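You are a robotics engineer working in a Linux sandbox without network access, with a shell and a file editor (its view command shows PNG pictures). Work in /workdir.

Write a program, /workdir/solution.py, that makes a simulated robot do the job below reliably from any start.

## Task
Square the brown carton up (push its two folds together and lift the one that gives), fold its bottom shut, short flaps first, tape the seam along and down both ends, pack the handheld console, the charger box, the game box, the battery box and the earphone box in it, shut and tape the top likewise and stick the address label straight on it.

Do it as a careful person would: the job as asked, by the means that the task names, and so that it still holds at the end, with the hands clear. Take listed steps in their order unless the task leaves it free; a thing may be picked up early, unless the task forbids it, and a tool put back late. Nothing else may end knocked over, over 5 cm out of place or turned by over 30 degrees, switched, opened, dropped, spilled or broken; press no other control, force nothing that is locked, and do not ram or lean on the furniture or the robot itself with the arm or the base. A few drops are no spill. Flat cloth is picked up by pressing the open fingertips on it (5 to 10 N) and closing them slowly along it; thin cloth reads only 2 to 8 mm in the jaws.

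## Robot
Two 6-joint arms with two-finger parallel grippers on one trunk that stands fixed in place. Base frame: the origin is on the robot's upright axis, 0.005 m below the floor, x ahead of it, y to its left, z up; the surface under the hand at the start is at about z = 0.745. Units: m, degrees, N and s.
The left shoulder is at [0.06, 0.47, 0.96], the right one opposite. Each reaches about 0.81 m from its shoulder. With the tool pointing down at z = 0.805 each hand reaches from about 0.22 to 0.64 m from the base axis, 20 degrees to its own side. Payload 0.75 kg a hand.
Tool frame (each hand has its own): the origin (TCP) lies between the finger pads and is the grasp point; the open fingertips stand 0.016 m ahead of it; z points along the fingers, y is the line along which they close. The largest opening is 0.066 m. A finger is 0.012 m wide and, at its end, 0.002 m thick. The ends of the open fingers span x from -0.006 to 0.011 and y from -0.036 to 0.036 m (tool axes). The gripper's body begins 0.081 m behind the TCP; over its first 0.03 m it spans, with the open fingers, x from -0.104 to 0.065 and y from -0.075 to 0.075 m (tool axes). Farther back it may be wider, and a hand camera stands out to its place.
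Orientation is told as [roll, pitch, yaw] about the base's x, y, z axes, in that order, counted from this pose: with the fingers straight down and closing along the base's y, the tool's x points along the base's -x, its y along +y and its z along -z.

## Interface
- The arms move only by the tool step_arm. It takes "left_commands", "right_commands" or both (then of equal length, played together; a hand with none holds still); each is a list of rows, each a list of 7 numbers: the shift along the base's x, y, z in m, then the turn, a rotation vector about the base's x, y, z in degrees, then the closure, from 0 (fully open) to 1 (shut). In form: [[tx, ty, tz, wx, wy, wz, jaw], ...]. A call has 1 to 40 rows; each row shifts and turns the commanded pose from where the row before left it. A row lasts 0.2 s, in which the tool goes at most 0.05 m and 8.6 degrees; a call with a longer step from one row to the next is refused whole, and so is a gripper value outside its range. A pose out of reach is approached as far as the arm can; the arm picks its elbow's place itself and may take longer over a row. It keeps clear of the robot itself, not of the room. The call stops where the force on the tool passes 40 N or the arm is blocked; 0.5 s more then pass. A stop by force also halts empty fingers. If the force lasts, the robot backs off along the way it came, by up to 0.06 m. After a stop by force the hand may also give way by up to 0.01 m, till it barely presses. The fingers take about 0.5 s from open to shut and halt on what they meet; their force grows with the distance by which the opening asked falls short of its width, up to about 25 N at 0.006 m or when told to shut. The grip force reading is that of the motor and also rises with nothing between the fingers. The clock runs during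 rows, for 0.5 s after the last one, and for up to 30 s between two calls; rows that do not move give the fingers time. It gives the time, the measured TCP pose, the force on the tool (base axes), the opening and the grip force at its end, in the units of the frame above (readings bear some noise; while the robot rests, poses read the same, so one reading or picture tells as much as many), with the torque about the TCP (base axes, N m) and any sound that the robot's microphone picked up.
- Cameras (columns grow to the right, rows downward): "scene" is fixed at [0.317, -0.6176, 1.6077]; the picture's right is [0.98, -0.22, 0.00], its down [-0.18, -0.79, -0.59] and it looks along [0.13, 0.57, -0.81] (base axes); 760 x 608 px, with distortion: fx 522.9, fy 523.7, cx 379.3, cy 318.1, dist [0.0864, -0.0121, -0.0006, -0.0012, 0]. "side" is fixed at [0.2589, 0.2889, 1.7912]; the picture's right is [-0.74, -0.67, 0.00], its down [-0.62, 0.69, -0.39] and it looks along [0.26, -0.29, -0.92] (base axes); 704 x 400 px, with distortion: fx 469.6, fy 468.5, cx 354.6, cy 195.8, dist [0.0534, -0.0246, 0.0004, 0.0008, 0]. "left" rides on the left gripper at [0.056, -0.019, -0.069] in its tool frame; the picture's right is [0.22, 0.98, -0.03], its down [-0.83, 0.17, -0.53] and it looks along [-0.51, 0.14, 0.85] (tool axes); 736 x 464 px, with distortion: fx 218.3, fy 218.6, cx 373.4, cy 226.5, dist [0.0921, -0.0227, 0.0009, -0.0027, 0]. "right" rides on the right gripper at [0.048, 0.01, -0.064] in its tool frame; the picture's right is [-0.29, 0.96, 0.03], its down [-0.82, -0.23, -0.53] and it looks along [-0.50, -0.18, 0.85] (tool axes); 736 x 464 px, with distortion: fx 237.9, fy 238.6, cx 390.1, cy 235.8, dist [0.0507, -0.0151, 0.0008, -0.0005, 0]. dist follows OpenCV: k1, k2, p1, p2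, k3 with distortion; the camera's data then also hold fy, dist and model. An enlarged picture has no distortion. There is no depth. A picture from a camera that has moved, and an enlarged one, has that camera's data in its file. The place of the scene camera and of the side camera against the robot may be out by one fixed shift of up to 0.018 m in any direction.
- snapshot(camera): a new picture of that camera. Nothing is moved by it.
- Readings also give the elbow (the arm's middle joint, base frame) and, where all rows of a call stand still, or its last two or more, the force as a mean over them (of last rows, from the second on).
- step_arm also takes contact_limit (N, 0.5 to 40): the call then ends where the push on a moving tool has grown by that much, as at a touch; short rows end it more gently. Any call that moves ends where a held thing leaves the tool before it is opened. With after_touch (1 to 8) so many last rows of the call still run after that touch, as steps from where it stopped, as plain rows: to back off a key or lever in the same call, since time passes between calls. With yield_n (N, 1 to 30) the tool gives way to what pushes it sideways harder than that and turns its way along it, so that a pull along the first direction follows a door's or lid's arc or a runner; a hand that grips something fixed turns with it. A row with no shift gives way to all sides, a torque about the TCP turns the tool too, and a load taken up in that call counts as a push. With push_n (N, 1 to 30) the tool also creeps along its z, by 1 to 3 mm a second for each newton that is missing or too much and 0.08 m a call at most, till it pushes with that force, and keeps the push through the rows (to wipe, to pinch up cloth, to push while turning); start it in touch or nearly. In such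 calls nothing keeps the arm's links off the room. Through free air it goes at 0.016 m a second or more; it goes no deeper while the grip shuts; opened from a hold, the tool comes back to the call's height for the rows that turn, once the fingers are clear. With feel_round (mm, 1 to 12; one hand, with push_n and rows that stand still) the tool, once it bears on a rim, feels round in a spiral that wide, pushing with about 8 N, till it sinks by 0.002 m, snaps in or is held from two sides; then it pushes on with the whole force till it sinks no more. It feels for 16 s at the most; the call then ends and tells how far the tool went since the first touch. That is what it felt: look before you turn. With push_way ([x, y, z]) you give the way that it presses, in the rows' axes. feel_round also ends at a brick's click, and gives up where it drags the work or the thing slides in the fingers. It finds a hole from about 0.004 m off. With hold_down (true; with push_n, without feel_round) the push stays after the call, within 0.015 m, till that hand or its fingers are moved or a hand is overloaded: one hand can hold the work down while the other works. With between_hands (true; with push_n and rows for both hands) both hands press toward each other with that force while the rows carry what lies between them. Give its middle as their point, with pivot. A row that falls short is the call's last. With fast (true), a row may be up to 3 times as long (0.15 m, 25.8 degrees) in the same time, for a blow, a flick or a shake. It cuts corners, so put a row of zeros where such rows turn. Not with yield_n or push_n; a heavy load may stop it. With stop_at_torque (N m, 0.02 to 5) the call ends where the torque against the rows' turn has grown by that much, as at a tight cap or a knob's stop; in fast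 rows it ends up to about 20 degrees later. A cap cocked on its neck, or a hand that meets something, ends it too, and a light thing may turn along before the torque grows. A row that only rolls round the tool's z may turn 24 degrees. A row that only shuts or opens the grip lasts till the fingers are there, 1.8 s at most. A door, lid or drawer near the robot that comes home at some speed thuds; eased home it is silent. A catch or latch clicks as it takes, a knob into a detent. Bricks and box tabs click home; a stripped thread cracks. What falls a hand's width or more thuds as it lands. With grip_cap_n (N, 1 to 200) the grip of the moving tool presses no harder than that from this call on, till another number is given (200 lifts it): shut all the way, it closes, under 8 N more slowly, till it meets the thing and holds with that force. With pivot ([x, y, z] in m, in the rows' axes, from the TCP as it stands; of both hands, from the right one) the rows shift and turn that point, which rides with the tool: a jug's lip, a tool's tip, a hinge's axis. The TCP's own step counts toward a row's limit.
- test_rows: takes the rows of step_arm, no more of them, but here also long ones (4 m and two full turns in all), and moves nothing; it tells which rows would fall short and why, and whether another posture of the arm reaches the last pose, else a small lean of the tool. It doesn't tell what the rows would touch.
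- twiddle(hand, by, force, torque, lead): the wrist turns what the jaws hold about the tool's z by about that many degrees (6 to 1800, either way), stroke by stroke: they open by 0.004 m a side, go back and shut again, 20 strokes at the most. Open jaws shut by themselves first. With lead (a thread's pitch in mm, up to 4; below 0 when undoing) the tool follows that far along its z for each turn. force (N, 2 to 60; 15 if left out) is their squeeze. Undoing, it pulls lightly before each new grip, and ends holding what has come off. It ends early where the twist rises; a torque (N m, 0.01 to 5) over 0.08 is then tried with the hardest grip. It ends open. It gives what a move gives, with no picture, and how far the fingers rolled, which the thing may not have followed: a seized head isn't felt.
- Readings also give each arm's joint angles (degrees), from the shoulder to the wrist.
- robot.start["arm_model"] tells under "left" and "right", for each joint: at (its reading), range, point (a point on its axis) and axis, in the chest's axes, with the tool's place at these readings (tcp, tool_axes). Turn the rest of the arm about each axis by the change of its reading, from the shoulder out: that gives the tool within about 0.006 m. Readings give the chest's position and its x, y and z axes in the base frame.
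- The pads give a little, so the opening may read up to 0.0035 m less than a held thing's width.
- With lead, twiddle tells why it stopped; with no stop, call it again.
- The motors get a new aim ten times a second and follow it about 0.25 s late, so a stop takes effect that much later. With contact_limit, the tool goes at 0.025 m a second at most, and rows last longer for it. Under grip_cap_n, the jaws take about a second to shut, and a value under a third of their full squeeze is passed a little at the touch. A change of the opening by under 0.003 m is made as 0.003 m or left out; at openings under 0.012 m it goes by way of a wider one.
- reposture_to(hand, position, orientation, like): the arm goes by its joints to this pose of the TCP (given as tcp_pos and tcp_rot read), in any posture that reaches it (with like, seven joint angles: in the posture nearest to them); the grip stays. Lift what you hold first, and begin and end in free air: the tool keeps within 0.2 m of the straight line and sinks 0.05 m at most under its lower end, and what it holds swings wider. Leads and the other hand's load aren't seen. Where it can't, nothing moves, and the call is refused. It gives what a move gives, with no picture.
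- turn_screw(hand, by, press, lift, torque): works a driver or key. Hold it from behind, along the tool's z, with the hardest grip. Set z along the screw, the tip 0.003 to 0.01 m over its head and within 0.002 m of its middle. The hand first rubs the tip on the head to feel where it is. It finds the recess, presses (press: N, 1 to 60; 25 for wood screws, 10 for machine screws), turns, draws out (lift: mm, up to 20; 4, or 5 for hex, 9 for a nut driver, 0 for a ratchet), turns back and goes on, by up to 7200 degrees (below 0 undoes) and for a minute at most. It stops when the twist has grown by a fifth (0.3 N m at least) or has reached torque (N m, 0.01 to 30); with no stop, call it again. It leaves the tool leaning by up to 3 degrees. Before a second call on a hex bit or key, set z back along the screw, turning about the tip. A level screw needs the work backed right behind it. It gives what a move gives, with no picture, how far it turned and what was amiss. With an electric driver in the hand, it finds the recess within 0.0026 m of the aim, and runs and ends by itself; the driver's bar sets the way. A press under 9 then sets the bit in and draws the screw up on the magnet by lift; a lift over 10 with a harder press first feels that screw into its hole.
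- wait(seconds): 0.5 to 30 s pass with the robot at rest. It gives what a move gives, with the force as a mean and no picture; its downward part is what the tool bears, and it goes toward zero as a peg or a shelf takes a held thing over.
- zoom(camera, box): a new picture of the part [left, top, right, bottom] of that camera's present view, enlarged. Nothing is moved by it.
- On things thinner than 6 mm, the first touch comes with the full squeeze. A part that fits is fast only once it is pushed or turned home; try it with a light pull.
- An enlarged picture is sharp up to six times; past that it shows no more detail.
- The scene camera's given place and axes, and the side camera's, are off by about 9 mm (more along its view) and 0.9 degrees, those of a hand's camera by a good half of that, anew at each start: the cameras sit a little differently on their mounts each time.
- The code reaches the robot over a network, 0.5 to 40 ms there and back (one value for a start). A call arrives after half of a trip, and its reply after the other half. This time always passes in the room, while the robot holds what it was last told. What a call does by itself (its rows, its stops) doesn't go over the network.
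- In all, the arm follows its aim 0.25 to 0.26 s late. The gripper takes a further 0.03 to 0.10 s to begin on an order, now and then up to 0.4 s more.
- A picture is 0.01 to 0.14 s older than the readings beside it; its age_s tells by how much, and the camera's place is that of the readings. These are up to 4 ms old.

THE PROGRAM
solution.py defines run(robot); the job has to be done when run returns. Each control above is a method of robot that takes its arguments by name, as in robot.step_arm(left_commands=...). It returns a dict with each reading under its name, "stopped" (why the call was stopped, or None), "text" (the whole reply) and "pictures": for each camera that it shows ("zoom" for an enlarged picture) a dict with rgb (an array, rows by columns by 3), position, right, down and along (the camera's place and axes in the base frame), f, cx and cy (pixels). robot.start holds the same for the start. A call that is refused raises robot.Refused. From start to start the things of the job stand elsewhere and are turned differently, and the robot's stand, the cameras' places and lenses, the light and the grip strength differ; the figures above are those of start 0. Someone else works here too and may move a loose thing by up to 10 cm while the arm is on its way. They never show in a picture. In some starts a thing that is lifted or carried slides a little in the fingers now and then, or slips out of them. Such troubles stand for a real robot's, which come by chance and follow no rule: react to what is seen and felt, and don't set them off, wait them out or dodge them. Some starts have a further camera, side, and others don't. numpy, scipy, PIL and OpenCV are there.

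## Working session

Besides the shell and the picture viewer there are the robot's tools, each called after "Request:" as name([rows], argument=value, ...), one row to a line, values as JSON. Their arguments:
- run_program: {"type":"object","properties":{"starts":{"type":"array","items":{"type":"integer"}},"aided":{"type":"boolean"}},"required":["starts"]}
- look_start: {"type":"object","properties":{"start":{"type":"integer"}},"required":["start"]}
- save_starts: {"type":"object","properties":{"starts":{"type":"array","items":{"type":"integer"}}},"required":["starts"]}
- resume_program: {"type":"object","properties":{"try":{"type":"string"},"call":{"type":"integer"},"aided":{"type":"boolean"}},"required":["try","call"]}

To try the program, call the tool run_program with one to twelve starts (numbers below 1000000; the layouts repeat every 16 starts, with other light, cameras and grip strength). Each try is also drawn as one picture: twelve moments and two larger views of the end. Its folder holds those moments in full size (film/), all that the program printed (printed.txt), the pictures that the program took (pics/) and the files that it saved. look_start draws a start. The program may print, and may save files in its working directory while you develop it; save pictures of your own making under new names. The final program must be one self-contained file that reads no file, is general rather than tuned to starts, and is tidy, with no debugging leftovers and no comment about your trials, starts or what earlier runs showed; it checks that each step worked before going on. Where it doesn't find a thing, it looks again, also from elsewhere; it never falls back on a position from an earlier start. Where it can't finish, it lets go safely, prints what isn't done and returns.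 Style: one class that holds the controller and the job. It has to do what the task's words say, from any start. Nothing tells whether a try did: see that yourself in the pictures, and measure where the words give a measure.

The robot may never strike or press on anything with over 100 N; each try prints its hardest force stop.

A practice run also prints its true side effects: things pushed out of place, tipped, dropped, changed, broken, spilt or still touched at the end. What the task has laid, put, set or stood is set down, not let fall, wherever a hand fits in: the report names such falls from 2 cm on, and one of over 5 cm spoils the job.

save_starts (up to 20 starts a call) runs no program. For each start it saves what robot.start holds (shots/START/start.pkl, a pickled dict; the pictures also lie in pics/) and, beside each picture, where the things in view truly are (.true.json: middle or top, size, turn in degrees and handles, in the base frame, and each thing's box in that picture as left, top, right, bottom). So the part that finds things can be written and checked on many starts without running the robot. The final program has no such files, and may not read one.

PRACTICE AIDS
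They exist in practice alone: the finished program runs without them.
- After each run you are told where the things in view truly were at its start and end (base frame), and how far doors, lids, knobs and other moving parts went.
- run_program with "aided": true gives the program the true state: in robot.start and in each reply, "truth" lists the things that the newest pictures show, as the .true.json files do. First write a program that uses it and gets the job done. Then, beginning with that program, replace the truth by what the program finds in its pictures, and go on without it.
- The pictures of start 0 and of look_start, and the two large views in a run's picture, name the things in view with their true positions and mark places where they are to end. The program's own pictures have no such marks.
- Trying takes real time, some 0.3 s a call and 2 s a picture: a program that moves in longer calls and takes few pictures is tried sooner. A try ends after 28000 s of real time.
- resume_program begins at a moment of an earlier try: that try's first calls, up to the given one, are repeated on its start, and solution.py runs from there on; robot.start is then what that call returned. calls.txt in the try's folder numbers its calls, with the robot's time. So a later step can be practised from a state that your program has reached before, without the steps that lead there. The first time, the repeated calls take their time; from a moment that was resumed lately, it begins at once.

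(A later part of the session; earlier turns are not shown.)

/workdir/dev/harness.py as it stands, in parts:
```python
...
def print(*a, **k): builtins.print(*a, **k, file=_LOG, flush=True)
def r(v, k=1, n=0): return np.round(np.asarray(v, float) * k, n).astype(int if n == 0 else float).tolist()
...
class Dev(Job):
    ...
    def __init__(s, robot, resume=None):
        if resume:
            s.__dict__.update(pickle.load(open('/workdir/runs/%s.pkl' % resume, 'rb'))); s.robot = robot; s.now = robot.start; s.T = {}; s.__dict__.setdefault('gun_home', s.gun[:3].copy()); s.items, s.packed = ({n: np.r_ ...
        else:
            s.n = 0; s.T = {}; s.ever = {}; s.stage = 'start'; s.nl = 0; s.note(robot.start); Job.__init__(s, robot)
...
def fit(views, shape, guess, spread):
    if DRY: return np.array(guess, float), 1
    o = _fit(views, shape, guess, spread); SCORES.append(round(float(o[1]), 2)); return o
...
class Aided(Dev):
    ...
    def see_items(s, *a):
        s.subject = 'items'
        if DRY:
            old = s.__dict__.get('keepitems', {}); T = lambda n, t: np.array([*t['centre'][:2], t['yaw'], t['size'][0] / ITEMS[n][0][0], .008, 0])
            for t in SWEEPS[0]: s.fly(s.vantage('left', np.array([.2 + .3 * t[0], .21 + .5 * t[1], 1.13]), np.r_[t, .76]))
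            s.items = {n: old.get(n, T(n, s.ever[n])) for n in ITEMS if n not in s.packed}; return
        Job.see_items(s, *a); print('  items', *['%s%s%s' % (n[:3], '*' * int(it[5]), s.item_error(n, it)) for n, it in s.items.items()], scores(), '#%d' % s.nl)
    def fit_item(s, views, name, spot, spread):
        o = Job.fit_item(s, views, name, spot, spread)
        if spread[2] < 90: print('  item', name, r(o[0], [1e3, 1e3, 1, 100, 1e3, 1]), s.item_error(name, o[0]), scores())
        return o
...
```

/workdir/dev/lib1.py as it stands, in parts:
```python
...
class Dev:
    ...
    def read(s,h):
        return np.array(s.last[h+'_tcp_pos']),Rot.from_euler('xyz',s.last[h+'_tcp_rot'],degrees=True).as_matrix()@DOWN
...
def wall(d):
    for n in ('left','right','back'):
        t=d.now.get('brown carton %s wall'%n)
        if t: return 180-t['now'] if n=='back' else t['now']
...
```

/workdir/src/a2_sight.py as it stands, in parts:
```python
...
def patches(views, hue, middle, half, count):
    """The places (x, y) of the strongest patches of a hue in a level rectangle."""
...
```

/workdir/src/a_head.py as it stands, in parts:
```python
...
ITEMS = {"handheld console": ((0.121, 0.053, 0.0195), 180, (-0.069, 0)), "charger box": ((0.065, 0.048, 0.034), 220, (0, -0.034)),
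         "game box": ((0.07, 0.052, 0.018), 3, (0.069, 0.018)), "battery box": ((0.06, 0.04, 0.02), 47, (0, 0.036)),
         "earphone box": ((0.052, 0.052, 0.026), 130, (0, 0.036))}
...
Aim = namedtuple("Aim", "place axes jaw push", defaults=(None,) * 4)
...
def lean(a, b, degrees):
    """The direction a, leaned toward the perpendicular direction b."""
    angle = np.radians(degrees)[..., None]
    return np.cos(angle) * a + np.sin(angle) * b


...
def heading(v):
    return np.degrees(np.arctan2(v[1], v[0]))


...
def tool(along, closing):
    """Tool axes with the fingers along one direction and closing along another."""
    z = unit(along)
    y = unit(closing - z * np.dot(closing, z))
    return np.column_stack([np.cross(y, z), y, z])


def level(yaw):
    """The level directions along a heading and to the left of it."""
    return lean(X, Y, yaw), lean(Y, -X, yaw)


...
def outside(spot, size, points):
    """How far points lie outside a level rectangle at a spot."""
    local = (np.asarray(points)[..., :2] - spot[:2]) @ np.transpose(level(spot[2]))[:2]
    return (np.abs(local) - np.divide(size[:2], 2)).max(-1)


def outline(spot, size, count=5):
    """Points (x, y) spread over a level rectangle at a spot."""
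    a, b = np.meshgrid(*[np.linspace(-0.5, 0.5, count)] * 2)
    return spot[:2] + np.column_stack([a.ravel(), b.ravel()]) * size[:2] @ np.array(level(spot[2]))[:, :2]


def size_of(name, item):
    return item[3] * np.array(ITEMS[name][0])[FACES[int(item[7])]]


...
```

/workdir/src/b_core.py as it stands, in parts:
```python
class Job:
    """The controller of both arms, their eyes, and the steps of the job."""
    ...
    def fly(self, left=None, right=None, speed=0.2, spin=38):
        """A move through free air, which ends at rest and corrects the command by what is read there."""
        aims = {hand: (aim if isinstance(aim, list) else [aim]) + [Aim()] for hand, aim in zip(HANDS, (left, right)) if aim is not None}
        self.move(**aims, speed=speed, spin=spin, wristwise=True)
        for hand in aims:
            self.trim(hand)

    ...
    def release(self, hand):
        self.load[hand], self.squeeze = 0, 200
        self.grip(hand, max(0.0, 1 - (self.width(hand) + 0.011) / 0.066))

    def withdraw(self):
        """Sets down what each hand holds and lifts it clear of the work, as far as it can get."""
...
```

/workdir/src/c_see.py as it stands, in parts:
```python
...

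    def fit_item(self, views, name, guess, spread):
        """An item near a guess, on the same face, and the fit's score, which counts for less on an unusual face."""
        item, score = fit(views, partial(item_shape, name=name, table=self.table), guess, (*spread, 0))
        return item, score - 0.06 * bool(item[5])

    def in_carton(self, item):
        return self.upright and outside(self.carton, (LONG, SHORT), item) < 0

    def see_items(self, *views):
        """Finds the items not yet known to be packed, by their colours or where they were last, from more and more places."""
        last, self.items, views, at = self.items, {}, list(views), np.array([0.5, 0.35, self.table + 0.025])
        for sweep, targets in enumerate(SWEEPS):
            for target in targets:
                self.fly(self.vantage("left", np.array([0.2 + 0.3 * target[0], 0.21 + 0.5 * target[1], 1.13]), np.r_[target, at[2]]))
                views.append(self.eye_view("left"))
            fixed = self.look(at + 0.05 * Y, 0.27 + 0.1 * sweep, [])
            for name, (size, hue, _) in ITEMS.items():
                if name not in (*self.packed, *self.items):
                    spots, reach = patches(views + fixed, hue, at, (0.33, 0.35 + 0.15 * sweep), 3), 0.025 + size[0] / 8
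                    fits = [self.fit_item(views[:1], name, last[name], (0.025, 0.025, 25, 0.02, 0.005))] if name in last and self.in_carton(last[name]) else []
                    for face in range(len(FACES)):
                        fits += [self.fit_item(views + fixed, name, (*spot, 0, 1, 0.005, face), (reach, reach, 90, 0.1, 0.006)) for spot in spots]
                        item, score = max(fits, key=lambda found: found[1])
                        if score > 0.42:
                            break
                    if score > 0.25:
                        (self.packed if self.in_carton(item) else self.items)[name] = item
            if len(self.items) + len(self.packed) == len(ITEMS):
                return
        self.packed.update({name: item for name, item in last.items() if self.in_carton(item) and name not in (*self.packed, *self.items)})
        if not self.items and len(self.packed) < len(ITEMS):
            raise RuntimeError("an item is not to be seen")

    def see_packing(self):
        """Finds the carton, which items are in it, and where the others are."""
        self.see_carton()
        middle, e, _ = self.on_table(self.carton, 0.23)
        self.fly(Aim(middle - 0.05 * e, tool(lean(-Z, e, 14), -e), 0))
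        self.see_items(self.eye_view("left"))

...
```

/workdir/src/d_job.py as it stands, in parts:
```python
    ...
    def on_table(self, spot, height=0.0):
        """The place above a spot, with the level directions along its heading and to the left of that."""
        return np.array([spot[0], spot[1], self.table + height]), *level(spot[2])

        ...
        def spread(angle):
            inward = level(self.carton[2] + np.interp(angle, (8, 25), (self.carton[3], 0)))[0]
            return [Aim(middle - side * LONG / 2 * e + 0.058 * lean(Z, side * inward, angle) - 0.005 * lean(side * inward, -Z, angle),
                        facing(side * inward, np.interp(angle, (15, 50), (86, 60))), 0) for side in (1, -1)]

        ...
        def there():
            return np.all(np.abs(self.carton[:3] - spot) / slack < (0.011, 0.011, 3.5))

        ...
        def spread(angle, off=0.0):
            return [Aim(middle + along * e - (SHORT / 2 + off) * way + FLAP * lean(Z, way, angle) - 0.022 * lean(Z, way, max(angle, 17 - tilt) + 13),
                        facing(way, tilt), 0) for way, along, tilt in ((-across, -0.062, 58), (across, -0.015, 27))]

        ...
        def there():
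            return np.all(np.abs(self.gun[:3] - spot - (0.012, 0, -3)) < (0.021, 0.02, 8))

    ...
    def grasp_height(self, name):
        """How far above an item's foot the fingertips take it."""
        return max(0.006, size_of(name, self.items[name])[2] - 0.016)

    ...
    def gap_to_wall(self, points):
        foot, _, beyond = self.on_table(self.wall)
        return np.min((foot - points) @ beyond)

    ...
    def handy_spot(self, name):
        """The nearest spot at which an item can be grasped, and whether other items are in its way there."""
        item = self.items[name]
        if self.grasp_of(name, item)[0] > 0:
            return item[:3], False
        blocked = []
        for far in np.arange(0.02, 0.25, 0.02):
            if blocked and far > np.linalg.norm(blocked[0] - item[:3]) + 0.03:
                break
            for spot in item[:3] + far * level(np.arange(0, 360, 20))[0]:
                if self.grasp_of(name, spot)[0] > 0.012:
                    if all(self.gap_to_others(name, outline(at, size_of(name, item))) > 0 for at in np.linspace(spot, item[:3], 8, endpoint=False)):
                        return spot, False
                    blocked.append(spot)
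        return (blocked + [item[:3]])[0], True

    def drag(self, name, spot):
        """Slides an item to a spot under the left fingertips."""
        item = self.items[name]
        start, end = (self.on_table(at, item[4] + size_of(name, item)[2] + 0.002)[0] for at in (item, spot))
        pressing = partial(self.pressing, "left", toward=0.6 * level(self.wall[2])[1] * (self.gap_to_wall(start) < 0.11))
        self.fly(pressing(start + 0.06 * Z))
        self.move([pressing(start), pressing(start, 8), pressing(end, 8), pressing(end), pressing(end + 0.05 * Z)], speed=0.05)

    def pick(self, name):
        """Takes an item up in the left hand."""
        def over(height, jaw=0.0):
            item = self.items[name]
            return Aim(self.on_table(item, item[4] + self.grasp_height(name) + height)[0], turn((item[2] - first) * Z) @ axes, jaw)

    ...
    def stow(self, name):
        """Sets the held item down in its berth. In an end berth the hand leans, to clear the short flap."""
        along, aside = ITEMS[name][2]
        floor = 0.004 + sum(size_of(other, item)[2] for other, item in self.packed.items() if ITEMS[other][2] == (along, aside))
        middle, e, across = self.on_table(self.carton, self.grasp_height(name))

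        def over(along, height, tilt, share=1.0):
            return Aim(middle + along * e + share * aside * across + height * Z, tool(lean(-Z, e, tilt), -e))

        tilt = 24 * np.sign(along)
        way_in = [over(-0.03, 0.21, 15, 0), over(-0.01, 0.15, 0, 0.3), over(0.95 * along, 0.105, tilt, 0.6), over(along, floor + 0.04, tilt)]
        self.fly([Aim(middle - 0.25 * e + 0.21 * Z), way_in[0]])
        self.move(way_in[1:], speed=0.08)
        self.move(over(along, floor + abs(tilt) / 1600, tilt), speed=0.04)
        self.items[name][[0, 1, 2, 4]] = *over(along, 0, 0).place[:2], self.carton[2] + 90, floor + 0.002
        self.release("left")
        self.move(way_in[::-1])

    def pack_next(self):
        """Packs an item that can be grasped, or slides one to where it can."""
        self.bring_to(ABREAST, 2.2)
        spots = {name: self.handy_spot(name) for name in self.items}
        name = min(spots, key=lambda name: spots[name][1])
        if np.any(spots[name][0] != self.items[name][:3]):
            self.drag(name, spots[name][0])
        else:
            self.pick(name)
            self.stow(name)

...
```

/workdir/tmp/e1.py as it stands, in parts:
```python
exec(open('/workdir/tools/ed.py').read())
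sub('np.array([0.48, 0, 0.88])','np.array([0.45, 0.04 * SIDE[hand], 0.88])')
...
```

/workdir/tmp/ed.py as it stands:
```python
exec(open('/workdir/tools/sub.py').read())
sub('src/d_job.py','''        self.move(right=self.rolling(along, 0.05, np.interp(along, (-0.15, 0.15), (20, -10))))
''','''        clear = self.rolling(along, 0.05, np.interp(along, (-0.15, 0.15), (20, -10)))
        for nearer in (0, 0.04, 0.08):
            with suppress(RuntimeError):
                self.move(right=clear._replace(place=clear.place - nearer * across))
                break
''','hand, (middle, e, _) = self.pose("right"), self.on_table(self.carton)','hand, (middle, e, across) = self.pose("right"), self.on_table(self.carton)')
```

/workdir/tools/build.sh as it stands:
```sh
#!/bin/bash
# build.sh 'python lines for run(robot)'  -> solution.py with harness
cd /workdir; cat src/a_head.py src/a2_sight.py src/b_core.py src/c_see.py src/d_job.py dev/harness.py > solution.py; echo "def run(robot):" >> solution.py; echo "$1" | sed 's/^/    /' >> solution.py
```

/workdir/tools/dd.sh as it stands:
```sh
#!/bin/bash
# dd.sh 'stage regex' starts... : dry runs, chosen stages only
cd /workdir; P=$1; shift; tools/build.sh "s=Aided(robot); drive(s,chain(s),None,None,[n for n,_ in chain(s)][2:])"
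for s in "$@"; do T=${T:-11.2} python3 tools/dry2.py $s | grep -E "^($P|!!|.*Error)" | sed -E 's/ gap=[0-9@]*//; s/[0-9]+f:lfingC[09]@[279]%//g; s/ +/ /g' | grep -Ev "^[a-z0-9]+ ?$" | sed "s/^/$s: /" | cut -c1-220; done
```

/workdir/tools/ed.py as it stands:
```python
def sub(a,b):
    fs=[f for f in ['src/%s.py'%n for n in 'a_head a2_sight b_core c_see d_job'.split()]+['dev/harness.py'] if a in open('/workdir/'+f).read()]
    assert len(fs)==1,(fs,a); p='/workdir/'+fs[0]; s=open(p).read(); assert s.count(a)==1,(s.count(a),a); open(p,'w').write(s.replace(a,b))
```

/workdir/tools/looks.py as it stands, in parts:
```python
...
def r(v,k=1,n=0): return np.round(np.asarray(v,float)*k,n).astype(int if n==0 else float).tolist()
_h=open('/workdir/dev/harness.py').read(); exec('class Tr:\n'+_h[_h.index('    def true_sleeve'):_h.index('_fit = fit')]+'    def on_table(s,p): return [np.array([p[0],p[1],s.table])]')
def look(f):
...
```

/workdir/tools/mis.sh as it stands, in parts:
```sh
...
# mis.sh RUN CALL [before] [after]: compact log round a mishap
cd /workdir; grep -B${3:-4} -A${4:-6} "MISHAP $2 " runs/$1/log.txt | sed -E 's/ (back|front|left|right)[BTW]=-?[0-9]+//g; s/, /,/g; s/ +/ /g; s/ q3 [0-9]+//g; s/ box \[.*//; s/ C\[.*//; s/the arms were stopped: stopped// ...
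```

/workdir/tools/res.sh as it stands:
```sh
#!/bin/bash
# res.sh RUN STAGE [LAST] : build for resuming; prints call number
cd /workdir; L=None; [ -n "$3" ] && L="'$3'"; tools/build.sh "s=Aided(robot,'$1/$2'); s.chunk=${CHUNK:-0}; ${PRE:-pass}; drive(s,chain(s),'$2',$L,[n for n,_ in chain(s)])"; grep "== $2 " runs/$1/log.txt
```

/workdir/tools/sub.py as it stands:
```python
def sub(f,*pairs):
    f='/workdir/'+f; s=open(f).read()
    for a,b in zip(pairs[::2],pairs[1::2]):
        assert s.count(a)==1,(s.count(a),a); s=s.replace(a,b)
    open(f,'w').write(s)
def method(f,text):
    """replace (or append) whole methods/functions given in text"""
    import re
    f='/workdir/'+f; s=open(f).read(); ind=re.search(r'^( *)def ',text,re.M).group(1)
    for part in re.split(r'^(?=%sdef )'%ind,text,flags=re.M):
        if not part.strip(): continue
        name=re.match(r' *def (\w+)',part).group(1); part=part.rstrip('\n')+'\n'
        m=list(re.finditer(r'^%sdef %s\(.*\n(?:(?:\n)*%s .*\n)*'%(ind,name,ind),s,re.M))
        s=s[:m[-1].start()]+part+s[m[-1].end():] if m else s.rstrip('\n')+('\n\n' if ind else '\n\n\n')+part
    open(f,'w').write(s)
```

```bash
cd /workdir && cat > tmp/e.py <<'EOF'
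exec(open('/workdir/tools/ed.py').read())
sub('''    def fit_item(self, views, name, guess, spread):
        """An item near a guess, on the same face, and the fit's score, which counts for less on an unusual face."""
        item, score = fit(views, partial(item_shape, name=name, table=self.table), guess, (*spread, 0))
        return item, score - 0.06 * bool(item[5])
''','''    def fit_item(self, views, name, guess, spread, tilt=0):
        """An item near a guess, on the same face, and the fit's score, which counts for less on an unusual face or with a free tilt."""
        item, score = fit(views, partial(item_shape, name=name, table=self.table), guess, (*spread, tilt, tilt, 0))
        return item, score - (0.1 if tilt else 0.06 * bool(item[7]))
''')
sub('''    def see_items(self, *views):
        """Finds the items not yet known to be packed, by their colours or where they were last, from more and more places."""
        last, self.items, views, at = self.items, {}, list(views), np.array([0.5, 0.35, self.table + 0.025])
''','''    def item_fits(self, views, name, spots, stowed):
        """Fits of an item: where it was stowed, flat at some spots or, failing that, as it may have fallen. Only the first view looks into the carton."""
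        reach = 0.025 + ITEMS[name][0][0] / 8
        fits = [self.fit_item(views[:1], name, stowed[name], (0.025, 0.025, 25, 0.02, 0.005))] if name in stowed else []
        for face in range(len(FACES)):
            fits += [self.fit_item(views, name, (*spot, 0, 1, 0.005, 0, 0, face), (reach, reach, 90, 0.1, 0.006)) for spot in spots]
            if max(score for _, score in fits) > (0.42 if face + 1 < len(FACES) else 0.28):
                return fits
        views = views[:1] if self.in_carton(spots[0]) else views
        return fits + [self.fit_item(views, name, (*spots[0], yaw, 1, 0.02, 0, 0, face), (reach, reach, 30, 0.06, 0.02), 40)
                       for face in range(len(FACES)) for yaw in (-60, 0, 60)]

    def see_items(self, *views):
        """Finds the items not yet known to be packed, by their colours or where they were stowed, from more and more places."""
        stowed = {name: item for name, item in self.items.items() if self.in_carton(item)}
        self.items, views, at = {}, list(views), np.array([0.5, 0.35, self.table + 0.025])
''')
sub('''            for name, (size, hue, _) in ITEMS.items():
                if name not in (*self.packed, *self.items):
                    spots, reach = patches(views + fixed, hue, at, (0.33, 0.35 + 0.15 * sweep), 3), 0.025 + size[0] / 8
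                    fits = [self.fit_item(views[:1], name, last[name], (0.025, 0.025, 25, 0.02, 0.005))] if name in last and self.in_carton(last[name]) else []
                    for face in range(len(FACES)):
                        fits += [self.fit_item(views + fixed, name, (*spot, 0, 1, 0.005, face), (reach, reach, 90, 0.1, 0.006)) for spot in spots]
                        item, score = max(fits, key=lambda found: found[1])
                        if score > 0.42:
                            break
''','''            for name, (_, hue, _) in ITEMS.items():
                if name not in (*self.packed, *self.items):
                    spots = patches(views + fixed, hue, at, (0.33, 0.4 + 0.04 * sweep), 3)
                    item, score = max(self.item_fits(views + fixed, name, spots, stowed), key=lambda found: found[1])
''')
sub('''for name, item in last.items() if self.in_carton(item) and name not in (*self.packed, *self.items)})''','''for name, item in stowed.items() if name not in (*self.packed, *self.items)})''')
sub('''        start, end = (self.on_table(at, item[4] + size_of(name, item)[2] + 0.002)[0] for at in (item, spot))
        pressing = partial(self.pressing, "left", toward=0.6 * level(self.wall[2])[1] * (self.gap_to_wall(start) < 0.11))
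''','''        start, end = (self.on_table(at, foot + size_of(name, item)[2] + 0.002)[0] for at, foot in ((item, item[4]), (spot, min(item[4], 0.01))))
        side = 1 if self.gap_to_wall(start) < 0.11 else -1 if outside(self.carton, (0.25, 0.32), start) < 0.06 else 0
        pressing = partial(self.pressing, "left", toward=0.6 * side * level(self.wall[2])[1])
''')
sub('''        floor = 0.004 + sum(size_of(other, item)[2] for other, item in self.packed.items() if ITEMS[other][2] == (along, aside))
        middle, e, across = self.on_table(self.carton, self.grasp_height(name))
''','''        middle, e, across = self.on_table(self.carton, self.grasp_height(name))
        berth = np.r_[(middle + along * e + aside * across)[:2], self.carton[2] + 90]
        base = outline(berth, size_of(name, self.items[name]) - 0.02)
        floor = 0.004 + max((size_of(other, item)[2] for other, item in self.packed.items() if outside(item, size_of(other, item), base).min() < 0), default=0)
''')
sub('''        self.items[name][[0, 1, 2, 4]] = *over(along, 0, 0).place[:2], self.carton[2] + 90, floor + 0.002
''','''        self.items[name][[0, 1, 2, 4, 5, 6]] = *berth, floor + 0.002, 0, 0
''')
sub('''        """Packs an item that can be grasped, or slides one to where it can."""''','''        """Packs an item that can be grasped, or slides one to where it can. One that lies on another goes first."""''')
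sub('''key=lambda name: spots[name][1])''','''key=lambda name: (self.items[name][4] < 0.015, spots[name][1]))''')
h=open('/workdir/dev/harness.py').read()
h=h.replace("np.r_[v, 0][:6] for n, v","(v if len(v) == 8 else np.r_[v[:5], 0, 0, np.r_[v, 0][5]]) for n, v")
h=h.replace(".008, 0])",".008, 0, 0, 0])").replace("'*' * int(it[5])","'*' * int(it[7]) + ('~%d,%d' % tuple(it[5:7]) if it[5] else '')")
h=h.replace("""    def fit_item(s, views, name, spot, spread):
        o = Job.fit_item(s, views, name, spot, spread)
        if spread[2] < 90: print('  item', name, r(o[0], [1e3, 1e3, 1, 100, 1e3, 1])""","""    def fit_item(s, views, name, spot, spread, *a):
        o = Job.fit_item(s, views, name, spot, spread, *a)
        if spread[2] < 30: print('  item', name, r(o[0], [1e3, 1e3, 1, 100, 1e3, 1, 1, 1])""")
open('/workdir/dev/harness.py','w').write(h)
EOF
python3 tmp/e.py && tools/dd.sh 'pack' 5 9 3; grep -n "^==" runs/097_start5/log.txt | sed -n 12,15p; awk '/^== pack/,/^== short2/' runs/097_start5/log.txt | grep -v '^   [0-9]' | cut -c1-200 | head -40
```

```text
5: pack lq3=44@187 llim=8@172
9: pack lq3=44@181 llim=7@165
3: pack lq3=43@206 llim=8@193
147:== items call 252 t 458 cpu 39
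151:== pack call 258 t 462 cpu 40
272:== short2 call 408 t 662 cpu 50
281:== slide3 call 420 t 700 cpu 51
== pack call 258 t 462 cpu 40
  item handheld console [499, 467, -9, 99, 8] [3, -1, 0, 0] [0.54]
  clasp the handheld console [52.5, 54.5]
  carton [432, 50, -92, 0, 2, 0, -64, -60] err [0, -1, 0, 0, 1, 0, 0, 1] [0.27] #32
  item handheld console [437, 117, -3, 100, 4] [0, 0, 0, -3] [0.17, 0.5]
  items cha[2, -1, -1, 1] gam[2, -1, -1, -1] bat[2, -1, -1, -1] ear[2, -2, 0, -2] [0.49, 0.52, 0.37, 0.45] #36
  inside han[-67, 3, 17]/0
  item charger box [479, 366, -69, 96, 9] [3, 1, 0, 0] [0.64]
  clasp the charger box [46.0, 45.0]
  carton [431, 50, -93, 1, 1, -1, -63, -60] err [0, 0, 0, 0, 1, -1, 1, 1] [0.28] #38
  item charger box [399, 50, -3, 96, 11] [-1, 1, 0, 7] [0.23, 0.57]
  items gam[3, -1, -1, -1] bat[1, -1, 0, -1] ear[2, -2, 0, -1] [0.52, 0.37, 0.46] #42
  inside cha[3, -31, 20]/0
  item game box [591, 381, -62, 97, 6] [3, -1, 0, -2] [0.65]
  clasp the game box [50.3, 49.0]
  carton [431, 50, -93, 1, 1, 0, -62, -60] err [0, 0, 0, 0, 1, 0, 2, 1] [0.28] #44
  item game box [448, -24, -4, 98, 2] [-1, -3, 0, -4] [0.16, 0.22, 0.54]
  items bat[2, 0, -1, -1] ear[2, -2, 0, -1] [0.37, 0.48] #48
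  inside gam[70, 22, 15]/0
  item battery box [523, 250, 14, 97, 7] [1, -2, 0, -1] [0.69]
  clasp the battery box [38.9, 37.7]
  carton [431, 50, -93, 1, 1, -1, -64, -61] err [0, -1, 0, 0, 1, -1, 0, 1] [0.28] #50
  item battery box [469, 50, -5, 97, 1] [-1, -1, -2, -3] [0.25, 0.5]
  items ear[1, -2, 0, -1] [0.48] #54
  inside bat[-3, 39, 13]/0
  drag earphone box [ 0.624  0.283 32.569] [ 0.604  0.317 32.569]
  carton [431, 50, -93, 0, 0, -1, -64, -60] err [0, 0, 0, 0, 0, -1, 0, 1] [0.27] #55
  items ear[2, -2, -1, -1] [0.44] #59
  inside
  drag earphone box [ 0.622  0.286 31.135] [ 0.603  0.293 31.135]
  carton [431, 50, -93, 0, -2, -1, -64, -60] err [0, 0, 0, 0, -3, -1, 0, 1] [0.28] #60
  items ear[2, -1, 0, -1] [0.45] #64
  inside
  item earphone box [610, 289, 31, 97, 5] [2, -2, 0, -2] [0.66]
  clasp the earphone box [50.6, 48.5]
  carton [431, 50, -93, 1, 2, -1, -64, -60] err [0, 0, 0, 0, 1, -1, 0, 1] [0.28] #66
  item earphone box [470, 48, -4, 96, 21] [1, -1, -1, -2] [0.25, 0.53]
  items [] #70
  inside ear[-1, 38, 35]/0
== short2 call 408 t 662 cpu 50
```

```bash
cd /workdir && cat > tmp/pre.py <<'EOF'
m_, e_, _ = s.on_table(s.carton)
for name, h, x, y, tilt in (('handheld console', .12, .49, .39, 0), ('battery box', .2, .43, .215, 10), ('game box', .21, .44, .07, 15)):
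    try:
        s.pick(name); at = s.on_table((x, y, 0), h)[0]
        s.fly([Aim(s.on_table((.45, .33, 0), .21)[0]), Aim(at, tool(lean(-Z, e_, tilt), -e_))]); s.release('left'); s.fly(Aim(at + .06 * Z))
    except RuntimeError as e: print('NOTE', name, e); s.withdraw()
s.see_packing()
EOF
PRE="exec(open('/workdir/tmp/pre.py').read())" tools/res.sh 097_start5 pack short2
```

```text
== pack call 258 t 462 cpu 40
```

Request:
resume_program(try="097_start5", call=258, aided=true)

```text
start 5: the program ran to its end; ended at 1020 s after 375 calls; force stops 0; side effects: pk game was dropped, not set down; game box was let fall 19 cm into its place; picture: runs/100_start5/film.png
truly, at the start (base frame, m): brown carton middle [0.47, 0.054, 0.746], turned -92.0 degrees; handheld console middle [0.485, 0.475, 0.762], turned 163.0 degrees; brown carton inside top [0.425, 0.055, 0.823], turned -92.0 degrees; charger box middle [0.451, 0.376, 0.769], turned 103.0 degrees; game box middle [0.564, 0.378, 0.761], turned 110.0 degrees; battery box middle [0.482, 0.258, 0.762], turned -174.0 degrees; earphone box middle [0.587, 0.277, 0.765], turned -155.0 degrees; address label middle [0.418, -0.393, 0.828], turned -88.0 degrees; brown carton back bottom flap middle [0.377, -0.093, 0.755], turned to 0.0 degrees (shut 90.0, open 0.0); brown carton right bottom flap middle [0.379, -0.128, 0.749], turned to -0.0 degrees (shut 90.0, open 0.0); brown carton front bottom flap middle [0.381, 0.057, 0.746], turned to 0.0 degrees (shut 90.0, open 0.0); brown carton back wall middle [0.465, -0.096, 0.755], turned to 178.0 degrees (shut 90.0, open 0.0); brown carton left bottom flap middle [0.386, 0.092, 0.753], turned to 0.0 degrees (shut 90.0, open 0.0); brown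 carton right wall middle [0.464, -0.131, 0.749], turned to 2.0 degrees (shut 90.0, open 0.0); brown carton left wall middle [0.471, 0.089, 0.753], turned to 2.0 degrees (shut 90.0, open 0.0); brown carton back top flap middle [0.554, -0.099, 0.755], turned to 0.0 degrees (shut 90.0, open 0.0)
truly, at the end (base frame, m): brown carton middle [0.507, 0.045, 0.797], turned -92.0 degrees; handheld console middle [0.441, 0.125, 0.762], turned 178.0 degrees; brown carton inside top [0.431, 0.048, 0.752], turned -92.0 degrees; charger box middle [0.391, 0.047, 0.778], turned 178.0 degrees; game box middle [0.438, 0.064, 0.759], turned 175.0 degrees; battery box middle [0.475, 0.043, 0.775], turned 180.0 degrees; earphone box middle [0.474, 0.044, 0.798], turned 178.0 degrees; address label middle [0.418, -0.393, 0.828], turned -88.0 degrees; brown carton left top flap middle [0.433, 0.121, 0.847], turned to 85.1 degrees (shut 90.0, open 0.0); brown carton back top flap middle [0.32, 0.049, 0.866], turned to -61.2 degrees (shut 90.0, open 0.0); brown carton right top flap middle [0.428, -0.027, 0.847], turned to 85.1 degrees (shut 90.0, open 0.0); brown carton left wall middle [0.433, 0.159, 0.797], turned to 89.4 degrees (shut 90.0, open 0.0); brown carton right wall middle [0.427, -0.065, 0.797], turned to 89.4 degrees (shut 90.0, open 0.0); brown carton back wall middle [0.354, 0.048, 0.797], turned to 90.6 degrees (shut 90.0, open 0.0); red tape gun middle [0.471, -0.272, 0.781], turned 1.0 degrees; brown carton front top flap middle [0.541, 0.044, 0.865], turned to -63.6 degrees (shut 90.0, open 0.0)
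truly, parts that move: brown carton back bottom flap turns from 90 (shut) to 0 (open) degrees: 0 at the start, 0 to 90.2 on the way, 90.1 at the end; brown carton right bottom flap turns from 90 (shut) to 0 (open) degrees: -0 at the start, -0 to 89.9 on the way, 89.8 at the end; brown carton front bottom flap turns from 90 (shut) to 0 (open) degrees: 0 at the start, 0 to 90.2 on the way, 90.1 at the end; brown carton back wall turns from 90 (shut) to 0 (open) degrees: 178 at the start, 90.6 to 178 on the way, 90.6 at the end; brown carton left bottom flap turns from 90 (shut) to 0 (open) degrees: 0 at the start, 0 to 89.9 on the way, 89.8 at the end; brown carton right wall turns from 90 (shut) to 0 (open) degrees: 2 at the start, 2 to 89.4 on the way, 89.4 at the end; brown carton left wall turns from 90 (shut) to 0 (open) degrees: 2 at the start, 2 to 89.4 on the way, 89.4 at the end; brown carton back top flap turns from 90 (shut) to 0 (open) degrees: 0 at the start, -61.3 to 0 on the way, -61.2 at the end
```

```bash
cd /workdir; R=$(ls -d runs/* | sort | tail -1); echo $R; grep -v '^   [0-9]' $R/log.txt | grep -v '^  carton' | cut -c1-260 | head -60; grep '^  carton' $R/log.txt | tail -1
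```

```text
runs/100_start5
  item handheld console [500, 467, -9, 100, 7, 0, 0, 0] [4, -1, 0, -1] [0.54]
  clasp the handheld console [53.1, 54.5]
  item battery box [524, 250, 13, 98, 6, 0, 0, 0] [2, -2, -1, -1] [0.68]
  clasp the battery box [39.0, 37.7]
  heard 275 ['thud']
  item game box [595, 381, -68, 95, 7, 0, 0, 0] [2, -1, -1, 0] [0.63]
  clasp the game box [49.5, 49.0]
  heard 284 ['thud']
  items cha[3, -1, -1, 1] bat[1, 0, 0, -1] ear[2, -2, 0, -1] han***~-40,-2[1, 0, -1, 0] [0.2, 0.22, 0.21, 0.21, 0.11, 0.15, 0.19, 0.23, 0.19, 0.3, 0.16, 0.14, 0.27, 0.14, 0.14, 0.16, 0.15, 0.22, 0.19, 0.21, 0.45, 0.3, 0.18, 0.14, 0.3, 0.33, 0.18, 0.21, 0.33, 0
  inside gam[-18, 6, 14]/5
== pack call 314 t 544 cpu 21
  item handheld console [500, 427, 3, 96, 23, -40, -3, 3] [2, -1, -1, -1] [0.53]
  MISHAP 318 the fingers are not down beside the handheld console
  items cha[3, -1, 0, -1] bat[1, 0, 0, -1] ear[1, -2, -1, -1] han~-40,-2[2, 2, -1, -1] [0.2, 0.23, 0.22, 0.22, 0.1, 0.14, 0.2, 0.24, 0.14, 0.31, 0.12, 0.18, 0.24, 0.13, 0.13, 0.16, 0.16, 0.2, 0.27, 0.17, 0.45, 0.33, 0.18, 0.2, 0.33, 0.47, 0.15, 0.18, 0.19, 0.1
  inside
  item handheld console [501, 427, 5, 98, 24, -40, -2, 0] [3, 0, 1, 0] [0.52]
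  MISHAP 360 the left hand has missed the handheld console
  items cha[2, 0, -1, -1] bat[1, 0, 0, -1] ear[2, -2, 0, -1] han***~-40,-2[1, 0, -1, 0] [0.21, 0.21, 0.22, 0.18, 0.08, 0.15, 0.21, 0.24, 0.21, 0.3, 0.12, 0.13, 0.32, 0.15, 0.15, 0.17, 0.16, 0.19, 0.29, 0.17, 0.45, 0.33, 0.17, 0.14, 0.33, 0.46, 0.16, 0.18, 0.2,
  inside
  item handheld console [499, 426, 3, 95, 24, -40, -3, 3] [2, -1, -1, 0] [0.57]
  MISHAP 401 the fingers are not down beside the handheld console
  items cha[3, -1, 0, -1] bat[1, 0, -1, 1] ear[2, -2, 0, -1] han***~-40,-1[2, 0, -1, 0] [0.21, 0.21, 0.22, 0.19, 0.11, 0.14, 0.23, 0.24, 0.13, 0.29, 0.12, 0.18, 0.31, 0.12, 0.13, 0.16, 0.15, 0.25, 0.26, 0.15, 0.43, 0.33, 0.18, 0.2, 0.33, 0.47, 0.16, 0.18, 0.19
  inside
  item handheld console [499, 426, 4, 96, 23, -40, -2, 3] [2, -1, 0, -1] [0.57]
  MISHAP 443 the left hand has missed the handheld console
  items cha[2, -1, -1, 1] bat[1, 0, 0, -1] ear[2, -1, 0, -1] [0.17, 0.18, 0.24, 0.24, 0.1, 0.17, 0.18, 0.22, 0.15, 0.2, 0.1, 0.17, 0.28, 0.14, 0.1, 0.14, 0.15, 0.19, 0.22, 0.2, 0.44, 0.33, 0.18, 0.2, 0.33, 0.47, 0.12, 0.16, 0.19, 0.18, 0.09, 0.13, 0.13, 0.19, 
  inside
  item charger box [477, 362, -70, 94, 10, 0, 0, 0] [2, -1, -2, 1] [0.51]
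  clasp the charger box [45.0, 45.0]
  item charger box [391, 53, 0, 96, 28, 0, 0, 0] [-1, 2, 3, 11] [0.37, 0.39, 0.13, 0.13, 0.14, 0.16, 0.34, 0.36, 0.44]
  items han[-1, -1, 0, 3] bat[1, 0, 0, -1] ear[2, -1, 0, -1] [0.21, 0.33, 0.18, 0.21, 0.33, 0.47] #108
  inside cha[1, -40, 33]/29
  item handheld console [502, 405, 4, 98, 10, 0, 0, 0] [3, -1, 0, 2] [0.55]
  clasp the handheld console [52.0, 54.5]
  item handheld console [439, 125, -3, 98, 11, 0, 0, 0] [-1, -1, -1, 3] [0.46]
  items bat[1, 0, -1, -1] ear[2, -2, -1, -1] [0.16, 0.15, 0.34, 0.18, 0.16, 0.34, 0.49] #114
  inside han[-80, 7, 17]/0
  drag battery box [0.438 0.208 6.987] [0.448 0.267 6.987]
  items bat[1, 0, -1, 0] ear[2, -2, -1, -1] [0.45, 0.49] #119
  inside
  item battery box [441, 257, 3, 97, -1, 0, 0, 0] [1, -1, 0, 0] [0.7]
  clasp the battery box [38.8, 37.7]
  item battery box [475, 43, 6, 95, 18, 0, 0, 0] [0, -2, 4, -2] [0.34]
  items ear[1, -2, -1, -1] [0.21, 0.12, 0.15, 0.21, 0.48] #125
  inside bat[0, 45, 29]/34
  drag earphone box [ 0.624  0.283 32.494] [ 0.604  0.318 32.494]
  items ear[2, -1, -1, -2] [0.47] #130
  inside
  drag earphone box [ 0.621  0.289 30.335] [ 0.606  0.301 30.335]
  items ear[2, -2, -1, -1] [0.49] #135
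  inside
  item earphone box [614, 292, 30, 98, 6, 0, 0, 0] [2, -2, 0, -2] [0.67]
  clasp the earphone box [50.8, 48.5]
  item earphone box [479, 40, -3, 98, 24, 0, 0, 0] [7, -5, -1, -17] [0.54]
  items [0.31] #141
  inside ear[0, 42, 53]/13
== short2 call 621 t 982 cpu 119
== end call 633 t 1020 cpu 120
  carton [431, 46, -92, 1, 86, 87, -63, -61] err [1, -1, -1, 0, 1, 2, 1, 0] [0.31] #142
```

```bash
cd /workdir; R=runs/100_start5; grep -A3 'drag earphone' $R/log.txt | cut -c1-110; grep -A3 'drag batt' $R/log.txt | cut -c1-110; for R in runs/09[0-7]_*; do grep -h -A12 '  drag ' $R/log.txt | grep -E '^  (drag|item )' | cut -c1-90 | sed "s|^|${R:5} |"; done | head -40
```

```text
  drag earphone box [ 0.624  0.283 32.494] [ 0.604  0.318 32.494]
   568 l [624, 282, 839] err [0, -1, 0] F [2, 0, -1] w16.5/0 q3 74 backT=-61 frontT=-63 leftB=89 leftW=89 righ
   569 l [605, 321, 828] err [0, 3, 0] F [0, 0, -2] w16.5/0 q3 78 backT=-61 frontT=-63 leftB=89 leftW=89 right
   570 l [325, 232, 1055] err [0, 5, -3] F [1, 0, 0] w66.0/0 q3 93 r [328, -159, 1047] err [2, 2, -6] F [11, 1
--
  drag earphone box [ 0.621  0.289 30.335] [ 0.606  0.301 30.335]
   583 l [622, 292, 841] err [1, 3, 3] F [1, -1, -1] w16.8/0 q3 74 backT=-61 frontT=-63 leftB=89 leftW=89 righ
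   584 l [606, 301, 826] err [0, 0, -2] F [2, -1, -1] w16.8/0 q3 77 backT=-61 frontT=-63 leftB=89 leftW=89 rig
   585 l [322, 226, 1057] err [-2, -1, -2] F [0, -1, 0] w66.0/0 q3 93 r [327, -160, 1051] err [1, 1, -3] F [7,
  drag battery box [0.438 0.208 6.987] [0.448 0.267 6.987]
   529 l [437, 209, 824] err [-1, 1, -1] F [0, -2, -1] w16.5/0 q3 119 backB=90 backT=-61 backW=90 frontB=90 fr
   530 l [449, 266, 815] err [1, -1, 0] F [2, 0, 1] w16.5/0 q3 122 backB=90 backW=90 frontB=90 leftB=89 leftW=
   531 l [324, 224, 1061] err [-1, -2, 2] F [0, -1, 0] w66.0/0 q3 93 r [330, -157, 1046] err [4, 4, -7] F [0, 
095_start0   drag battery box [ 0.708  0.264 19.81 ] [ 0.616  0.341 19.81 ]
095_start0   item battery box [570, 335, 52, 105, 7] [-3, -1, 0, -4] [0.68]
095_start0   drag earphone box [  0.719   0.376 -16.47 ] [  0.625   0.411 -16.47 ]
095_start0   item earphone box [626, 408, -13, 103, 8] [-3, -1, 1, -3] [0.68]
095_start11   drag handheld console [ 0.711  0.309 67.986] [ 0.619  0.386 67.986]
095_start11   item handheld console [629, 377, 72, 96, 6] [4, -1, 1, -2] [0.53]
095_start3   drag charger box [  0.668   0.321 -66.684] [  0.611   0.341 -66.684]
095_start3   item charger box [624, 335, -69, 96, 4] [8, 2, 0, -5] [0.68]
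095_start3   drag battery box [  0.69    0.436 -40.861] [  0.615   0.408 -40.861]
095_start3   item battery box [627, 415, -40, 98, 5] [8, 1, 2, -5] [0.64]
097_start10   drag charger box [ 0.605  0.561 18.207] [ 0.595  0.544 18.207]
097_start10   item charger box [596, 551, 19, 103, 7] [-2, 1, 1, -3] [0.69]
097_start10   drag handheld console [  0.707   0.545 -82.034] [  0.607   0.545 -82.034]
097_start10   item handheld console [622, 541, -63, 99, 6] [-3, 0, 1, -3] [0.54]
097_start10   drag battery box [ 0.521  0.571 -1.244] [ 0.541  0.536 -1.244]
097_start10   item battery box [537, 544, -2, 102, 8] [-3, 1, 1, -2] [0.67]
097_start14   drag battery box [ 0.708  0.375 57.312] [ 0.614  0.409 57.312]
097_start14   item battery box [615, 409, 59, 109, 8] [3, 0, 0, 0] [0.73]
097_start14   drag earphone box [  0.708   0.504 -26.204] [  0.608   0.504 -26.204]
097_start14   item earphone box [616, 501, -23, 109, 8] [3, -1, -1, 0] [0.61]
097_start33   drag battery box [ 0.622  0.262 15.307] [ 0.591  0.288 15.307]
097_start33   item battery box [592, 287, 17, 103, 8] [-2, -1, 0, 0] [0.72]
097_start33   drag earphone box [  0.65    0.372 -14.855] [  0.62    0.398 -14.855]
097_start33   item earphone box [620, 395, -12, 104, 7] [-2, 0, 1, -1] [0.71]
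097_start34   drag game box [ 0.665  0.403 76.885] [ 0.628  0.416 76.885]
097_start34   item game box [629, 414, 77, 94, 8] [-1, 6, 1, 2] [0.61]
097_start34   drag earphone box [ 0.669  0.285 11.256] [ 0.608  0.336 11.256]
097_start34   item earphone box [606, 332, 14, 94, 8] [0, 6, 1, 2] [0.62]
097_start5   drag earphone box [ 0.624  0.283 32.569] [ 0.604  0.317 32.569]
097_start5   drag earphone box [ 0.622  0.286 31.135] [ 0.603  0.293 31.135]
097_start5   item earphone box [610, 289, 31, 97, 5] [2, -2, 0, -2] [0.66]grep: runs/090_start17/log.txt: No such file or directory
grep: runs/092_start18/log.txt: No such file or directory
```

```bash
cd /workdir && cat > tmp/e.py <<'EOF'
exec(open('/workdir/tools/ed.py').read())
sub('''        """The nearest spot at which an item can be grasped, and whether other items are in its way there."""
        item = self.items[name]
''','''        """The nearest spot at which an item can be grasped, and whether other items are in its way there. One that leans has to go downhill."""
        item = self.items[name]
        if np.abs(item[5:7]).max() > 15:
            return item[:3] + 0.05 * level(item[2] + heading(item[5:7]) - 90)[0], False
''')
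EOF
python3 tmp/e.py; cat > tmp/pre.py <<'EOF'
m_, e_, _ = s.on_table(s.carton)
for name, h, x, y, tilt in (('handheld console', .12, .49, .39, 0), ('battery box', .21, .36, .15, 10), ('game box', .12, .60, .31, 0)):
    try:
        s.pick(name); at = s.on_table((x, y, 0), h)[0]
        s.fly([Aim(s.on_table((.45, .33, 0), .21)[0]), Aim(at, tool(lean(-Z, e_, tilt), -e_))]); s.release('left'); s.fly(Aim(at + .03 * Z - .05 * X))
    except RuntimeError as e: print('NOTE', name, e); s.withdraw()
s.see_packing()
EOF
PRE="exec(open('/workdir/tmp/pre.py').read())" tools/res.sh 097_start5 pack pack
```

```text
== pack call 258 t 462 cpu 40
```

Request:
resume_program(try="097_start5", call=258, aided=true)

```text
start 5: the program ran to its end; ended at 734 s after 196 calls; force stops 0; side effects: pk battery was dropped, not set down; battery box was let fall 19 cm into its place; picture: runs/101_start5/film.png
truly, at the start (base frame, m): brown carton middle [0.47, 0.054, 0.746], turned -92.0 degrees; handheld console middle [0.485, 0.475, 0.762], turned 163.0 degrees; brown carton inside top [0.425, 0.055, 0.823], turned -92.0 degrees; charger box middle [0.451, 0.376, 0.769], turned 103.0 degrees; game box middle [0.564, 0.378, 0.761], turned 110.0 degrees; battery box middle [0.482, 0.258, 0.762], turned -174.0 degrees; earphone box middle [0.587, 0.277, 0.765], turned -155.0 degrees; address label middle [0.418, -0.393, 0.828], turned -88.0 degrees; brown carton back bottom flap middle [0.377, -0.093, 0.755], turned to 0.0 degrees (shut 90.0, open 0.0); brown carton right bottom flap middle [0.379, -0.128, 0.749], turned to -0.0 degrees (shut 90.0, open 0.0); brown carton front bottom flap middle [0.381, 0.057, 0.746], turned to 0.0 degrees (shut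 90.0, open 0.0); brown carton back wall middle [0.465, -0.096, 0.755], turned to 178.0 degrees (shut 90.0, open 0.0); brown carton left bottom flap middle [0.386, 0.092, 0.753], turned to 0.0 degrees (shut 90.0, open 0.0); brown carton right wall middle [0.464, -0.131, 0.749], turned to 2.0 degrees (shut 90.0, open 0.0); brown carton left wall middle [0.471, 0.089, 0.753], turned to 2.0 degrees (shut 90.0, open 0.0); brown carton back top flap middle [0.554, -0.099, 0.755], turned to 0.0 degrees (shut 90.0, open 0.0)
truly, at the end (base frame, m): brown carton middle [0.51, 0.048, 0.797], turned -92.0 degrees; handheld console middle [0.448, 0.131, 0.775], turned 177.0 degrees; brown carton inside top [0.433, 0.052, 0.752], turned -92.0 degrees; charger box middle [0.403, 0.049, 0.765], turned 178.0 degrees; game box middle [0.453, -0.023, 0.76], turned 177.0 degrees; battery box middle [0.408, 0.103, 0.761], turned -29.0 degrees; earphone box middle [0.473, 0.05, 0.761], turned 177.0 degrees; address label middle [0.418, -0.393, 0.828], turned -88.0 degrees; brown carton right top flap middle [0.429, -0.061, 0.882], turned to -0.0 degrees (shut 90.0, open 0.0); brown carton back top flap middle [0.323, 0.055, 0.866], turned to -61.2 degrees (shut 90.0, open 0.0); brown carton right wall middle [0.428, -0.061, 0.797], turned to 89.4 degrees (shut 90.0, open 0.0); brown carton back wall middle [0.356, 0.054, 0.797], turned to 90.6 degrees (shut 90.0, open 0.0); brown carton left top flap middle [0.438, 0.163, 0.882], turned to -0.3 degrees (shut 90.0, open 0.0); red tape gun middle [0.471, -0.272, 0.781], turned 1.0 degrees; brown carton right bottom flap middle [0.43, -0.023, 0.75], turned to 89.9 degrees (shut 90.0, open 0.0); brown carton front top flap middle [0.544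, 0.047, 0.864], turned to -63.7 degrees (shut 90.0, open 0.0)
truly, parts that move: brown carton back bottom flap turns from 90 (shut) to 0 (open) degrees: 0 at the start, 0 to 90.2 on the way, 90.2 at the end; brown carton right bottom flap turns from 90 (shut) to 0 (open) degrees: -0 at the start, -0 to 89.9 on the way, 89.9 at the end; brown carton front bottom flap turns from 90 (shut) to 0 (open) degrees: 0 at the start, 0 to 90.2 on the way, 90.2 at the end; brown carton back wall turns from 90 (shut) to 0 (open) degrees: 178 at the start, 90.6 to 178 on the way, 90.6 at the end; brown carton left bottom flap turns from 90 (shut) to 0 (open) degrees: 0 at the start, 0 to 89.9 on the way, 89.9 at the end; brown carton right wall turns from 90 (shut) to 0 (open) degrees: 2 at the start, 2 to 89.4 on the way, 89.4 at the end; brown carton left wall turns from 90 (shut) to 0 (open) degrees: 2 at the start, 2 to 89.4 on the way, 89.4 at the end; brown carton back top flap turns from 90 (shut) to 0 (open) degrees: 0 at the start, -64.1 to 0 on the way, -61.2 at the end
```

```bash
cd /workdir; R=$(ls -d runs/* | sort | tail -1); echo $R; grep -v '^   [0-9]' $R/log.txt | grep -v '^  carton' | sed 's/\[0\.[0-9]*, 0\.[0-9]*, 0\.[0-9]*, 0\.[0-9]*, 0\..*//' | cut -c1-200 | head -60; grep '^  carton' $R/log.txt | tail -1
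```

```text
runs/101_start5
  item handheld console [500, 467, -9, 100, 7, 0, 0, 0] [4, -1, 0, -1] [0.54]
  clasp the handheld console [53.1, 54.5]
  item battery box [523, 251, 14, 98, 6, 0, 0, 0] [1, -1, 0, -2] [0.68]
  clasp the battery box [39.1, 37.7]
  heard 275 ['thud']
  item game box [589, 381, -63, 95, 8, 0, 0, 0] [1, -1, -1, 0] [0.65]
  clasp the game box [49.6, 49.0]
  items han[1, -1, 0, 2] cha[2, -1, 0, 1] gam*~36,-20[3, 3, 5, -2] ear[2, -3, -1, -1] 
  inside bat[-49, -28, 16]/0
== pack call 298 t 518 cpu 8
  item handheld console [529, 440, 11, 98, 11, 0, 0, 0] [2, -2, 0, 3] [0.57]
  clasp the handheld console [52.1, 54.5]
  item handheld console [439, 128, -4, 98, 24, 0, 0, 0] [-1, 1, 1, 2] [0.44]
  items cha[2, 0, 0, -1] gam[6, -1, 0, -12] ear[2, -3, -1, -1] 
  inside han[-77, 4, 31]/17
  item charger box [479, 365, -69, 97, 6, 0, 0, 0] [2, 0, 1, -2] [0.64]
  clasp the charger box [46.7, 45.0]
  item charger box [402, 50, -3, 96, 5, 0, 0, 0] [-1, 1, -1, 1] [0.58]
  items gam~-24,-15[4, -1, -5, -2] ear[2, -3, -1, -1] 
  inside cha[3, -30, 20]/0
  drag game box [0.605 0.324 2.412] [0.576 0.364 2.412]
  items gam~-34,0[3, -1, -1, -1] ear[2, -2, -2, -2] 
  inside
  drag game box [0.601 0.336 8.482] [0.592 0.385 8.482]
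  items gam[1, -2, -1, 0] ear[2, -2, -1, -1] 
  inside
  drag game box [ 0.602  0.335 18.648] [ 0.599  0.355 18.648]
  items gam[2, -2, 0, 0] ear[2, -1, -1, -2] [0.48, 0.45] #65
  inside
  item game box [600, 349, 21, 97, 7, 0, 0, 0] [2, -3, 0, 0] [0.69]
  clasp the game box [50.5, 49.0]
  item game box [451, -22, -2, 97, 11, 0, 0, 0] [-2, 1, 1, 4] [0.54]
  items ear[2, -1, -1, -2] [0.49, 0.48] #71
  inside gam[73, 23, 15]/0
  drag earphone box [ 0.625  0.283 32.416] [ 0.605  0.318 32.416]
  items ear[2, -1, -1, -1] [0.44] #76
  inside
  item earphone box [606, 313, 35, 97, 6, 0, 0, 0] [3, -2, 0, -1] [0.65]
  clasp the earphone box [50.5, 48.5]
  item earphone box [473, 49, -4, 96, 1, 0, 0, 0] [0, -1, -1, -3] [0.52]
  items [0.18] #82
  inside ear[0, 40, 16]/0
== end call 454 t 734 cpu 28
  carton [433, 51, -92, 0, -1, 0, -65, -61] err [0, 0, 0, -1, 0, 0, -1, 0] [0.27] #78
```

```bash
cd /workdir; for R in runs/0[7-9]*; do [ -f $R/log.txt ] && awk -v R=${R:5} '/^==/{s=$2} /MISHAP/{print R,s,$0}' $R/log.txt | grep -iE 'left the|leaves|slip|lost|held' | sed 's/  */ /g; s/the arms were stopped: stopped //' | cut -c1-170; done; grep -c "clasp the tape gun" runs/09[3-7]*/log.txt runs/08[5-9]*/log.txt | tr '\n' ' ' | sed 's/runs\///g; s/\/log.txt//g'
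```

```text
087_start6 pack MISHAP 242 the handheld console is no longer where it was
097_start14 tape1 MISHAP 179 in row 21 (right hand): the held thing left the tool; the commanded pose is now the measured one
097_start14 tape2 MISHAP 484 in row 18 (right hand): the held thing left the tool; the commanded pose is now the measured one
097_start15 pack MISHAP 329 in row 5 (left hand): the held thing left the tool; the commanded pose is now the measured one
097_start34 pack MISHAP 275 in row 1 (left hand): the held thing left the tool; the commanded pose is now the measured one
097_start34 tape2 MISHAP 463 in row 12 (right hand): the held thing left the tool; the commanded pose is now the measured one
093_start0:0 093_start10:0 094_start10:0 095_start0:4 095_start10:4 095_start11:4 095_start14:3 095_start15:3 095_start3:4 096_start10:2 097_start10:3 097_start14:4 097_start15:2 097_start33:3 097_start34:5 097_start5:2 085_start13:1 086_start13:0 087_start12:2 087_start13:2 087_start4:2 087_start6:2 087_start7:3 089_start0:1 089_start17:2 089_start18:2 089_start3:3 089_start8:2 089_start9:2 
```

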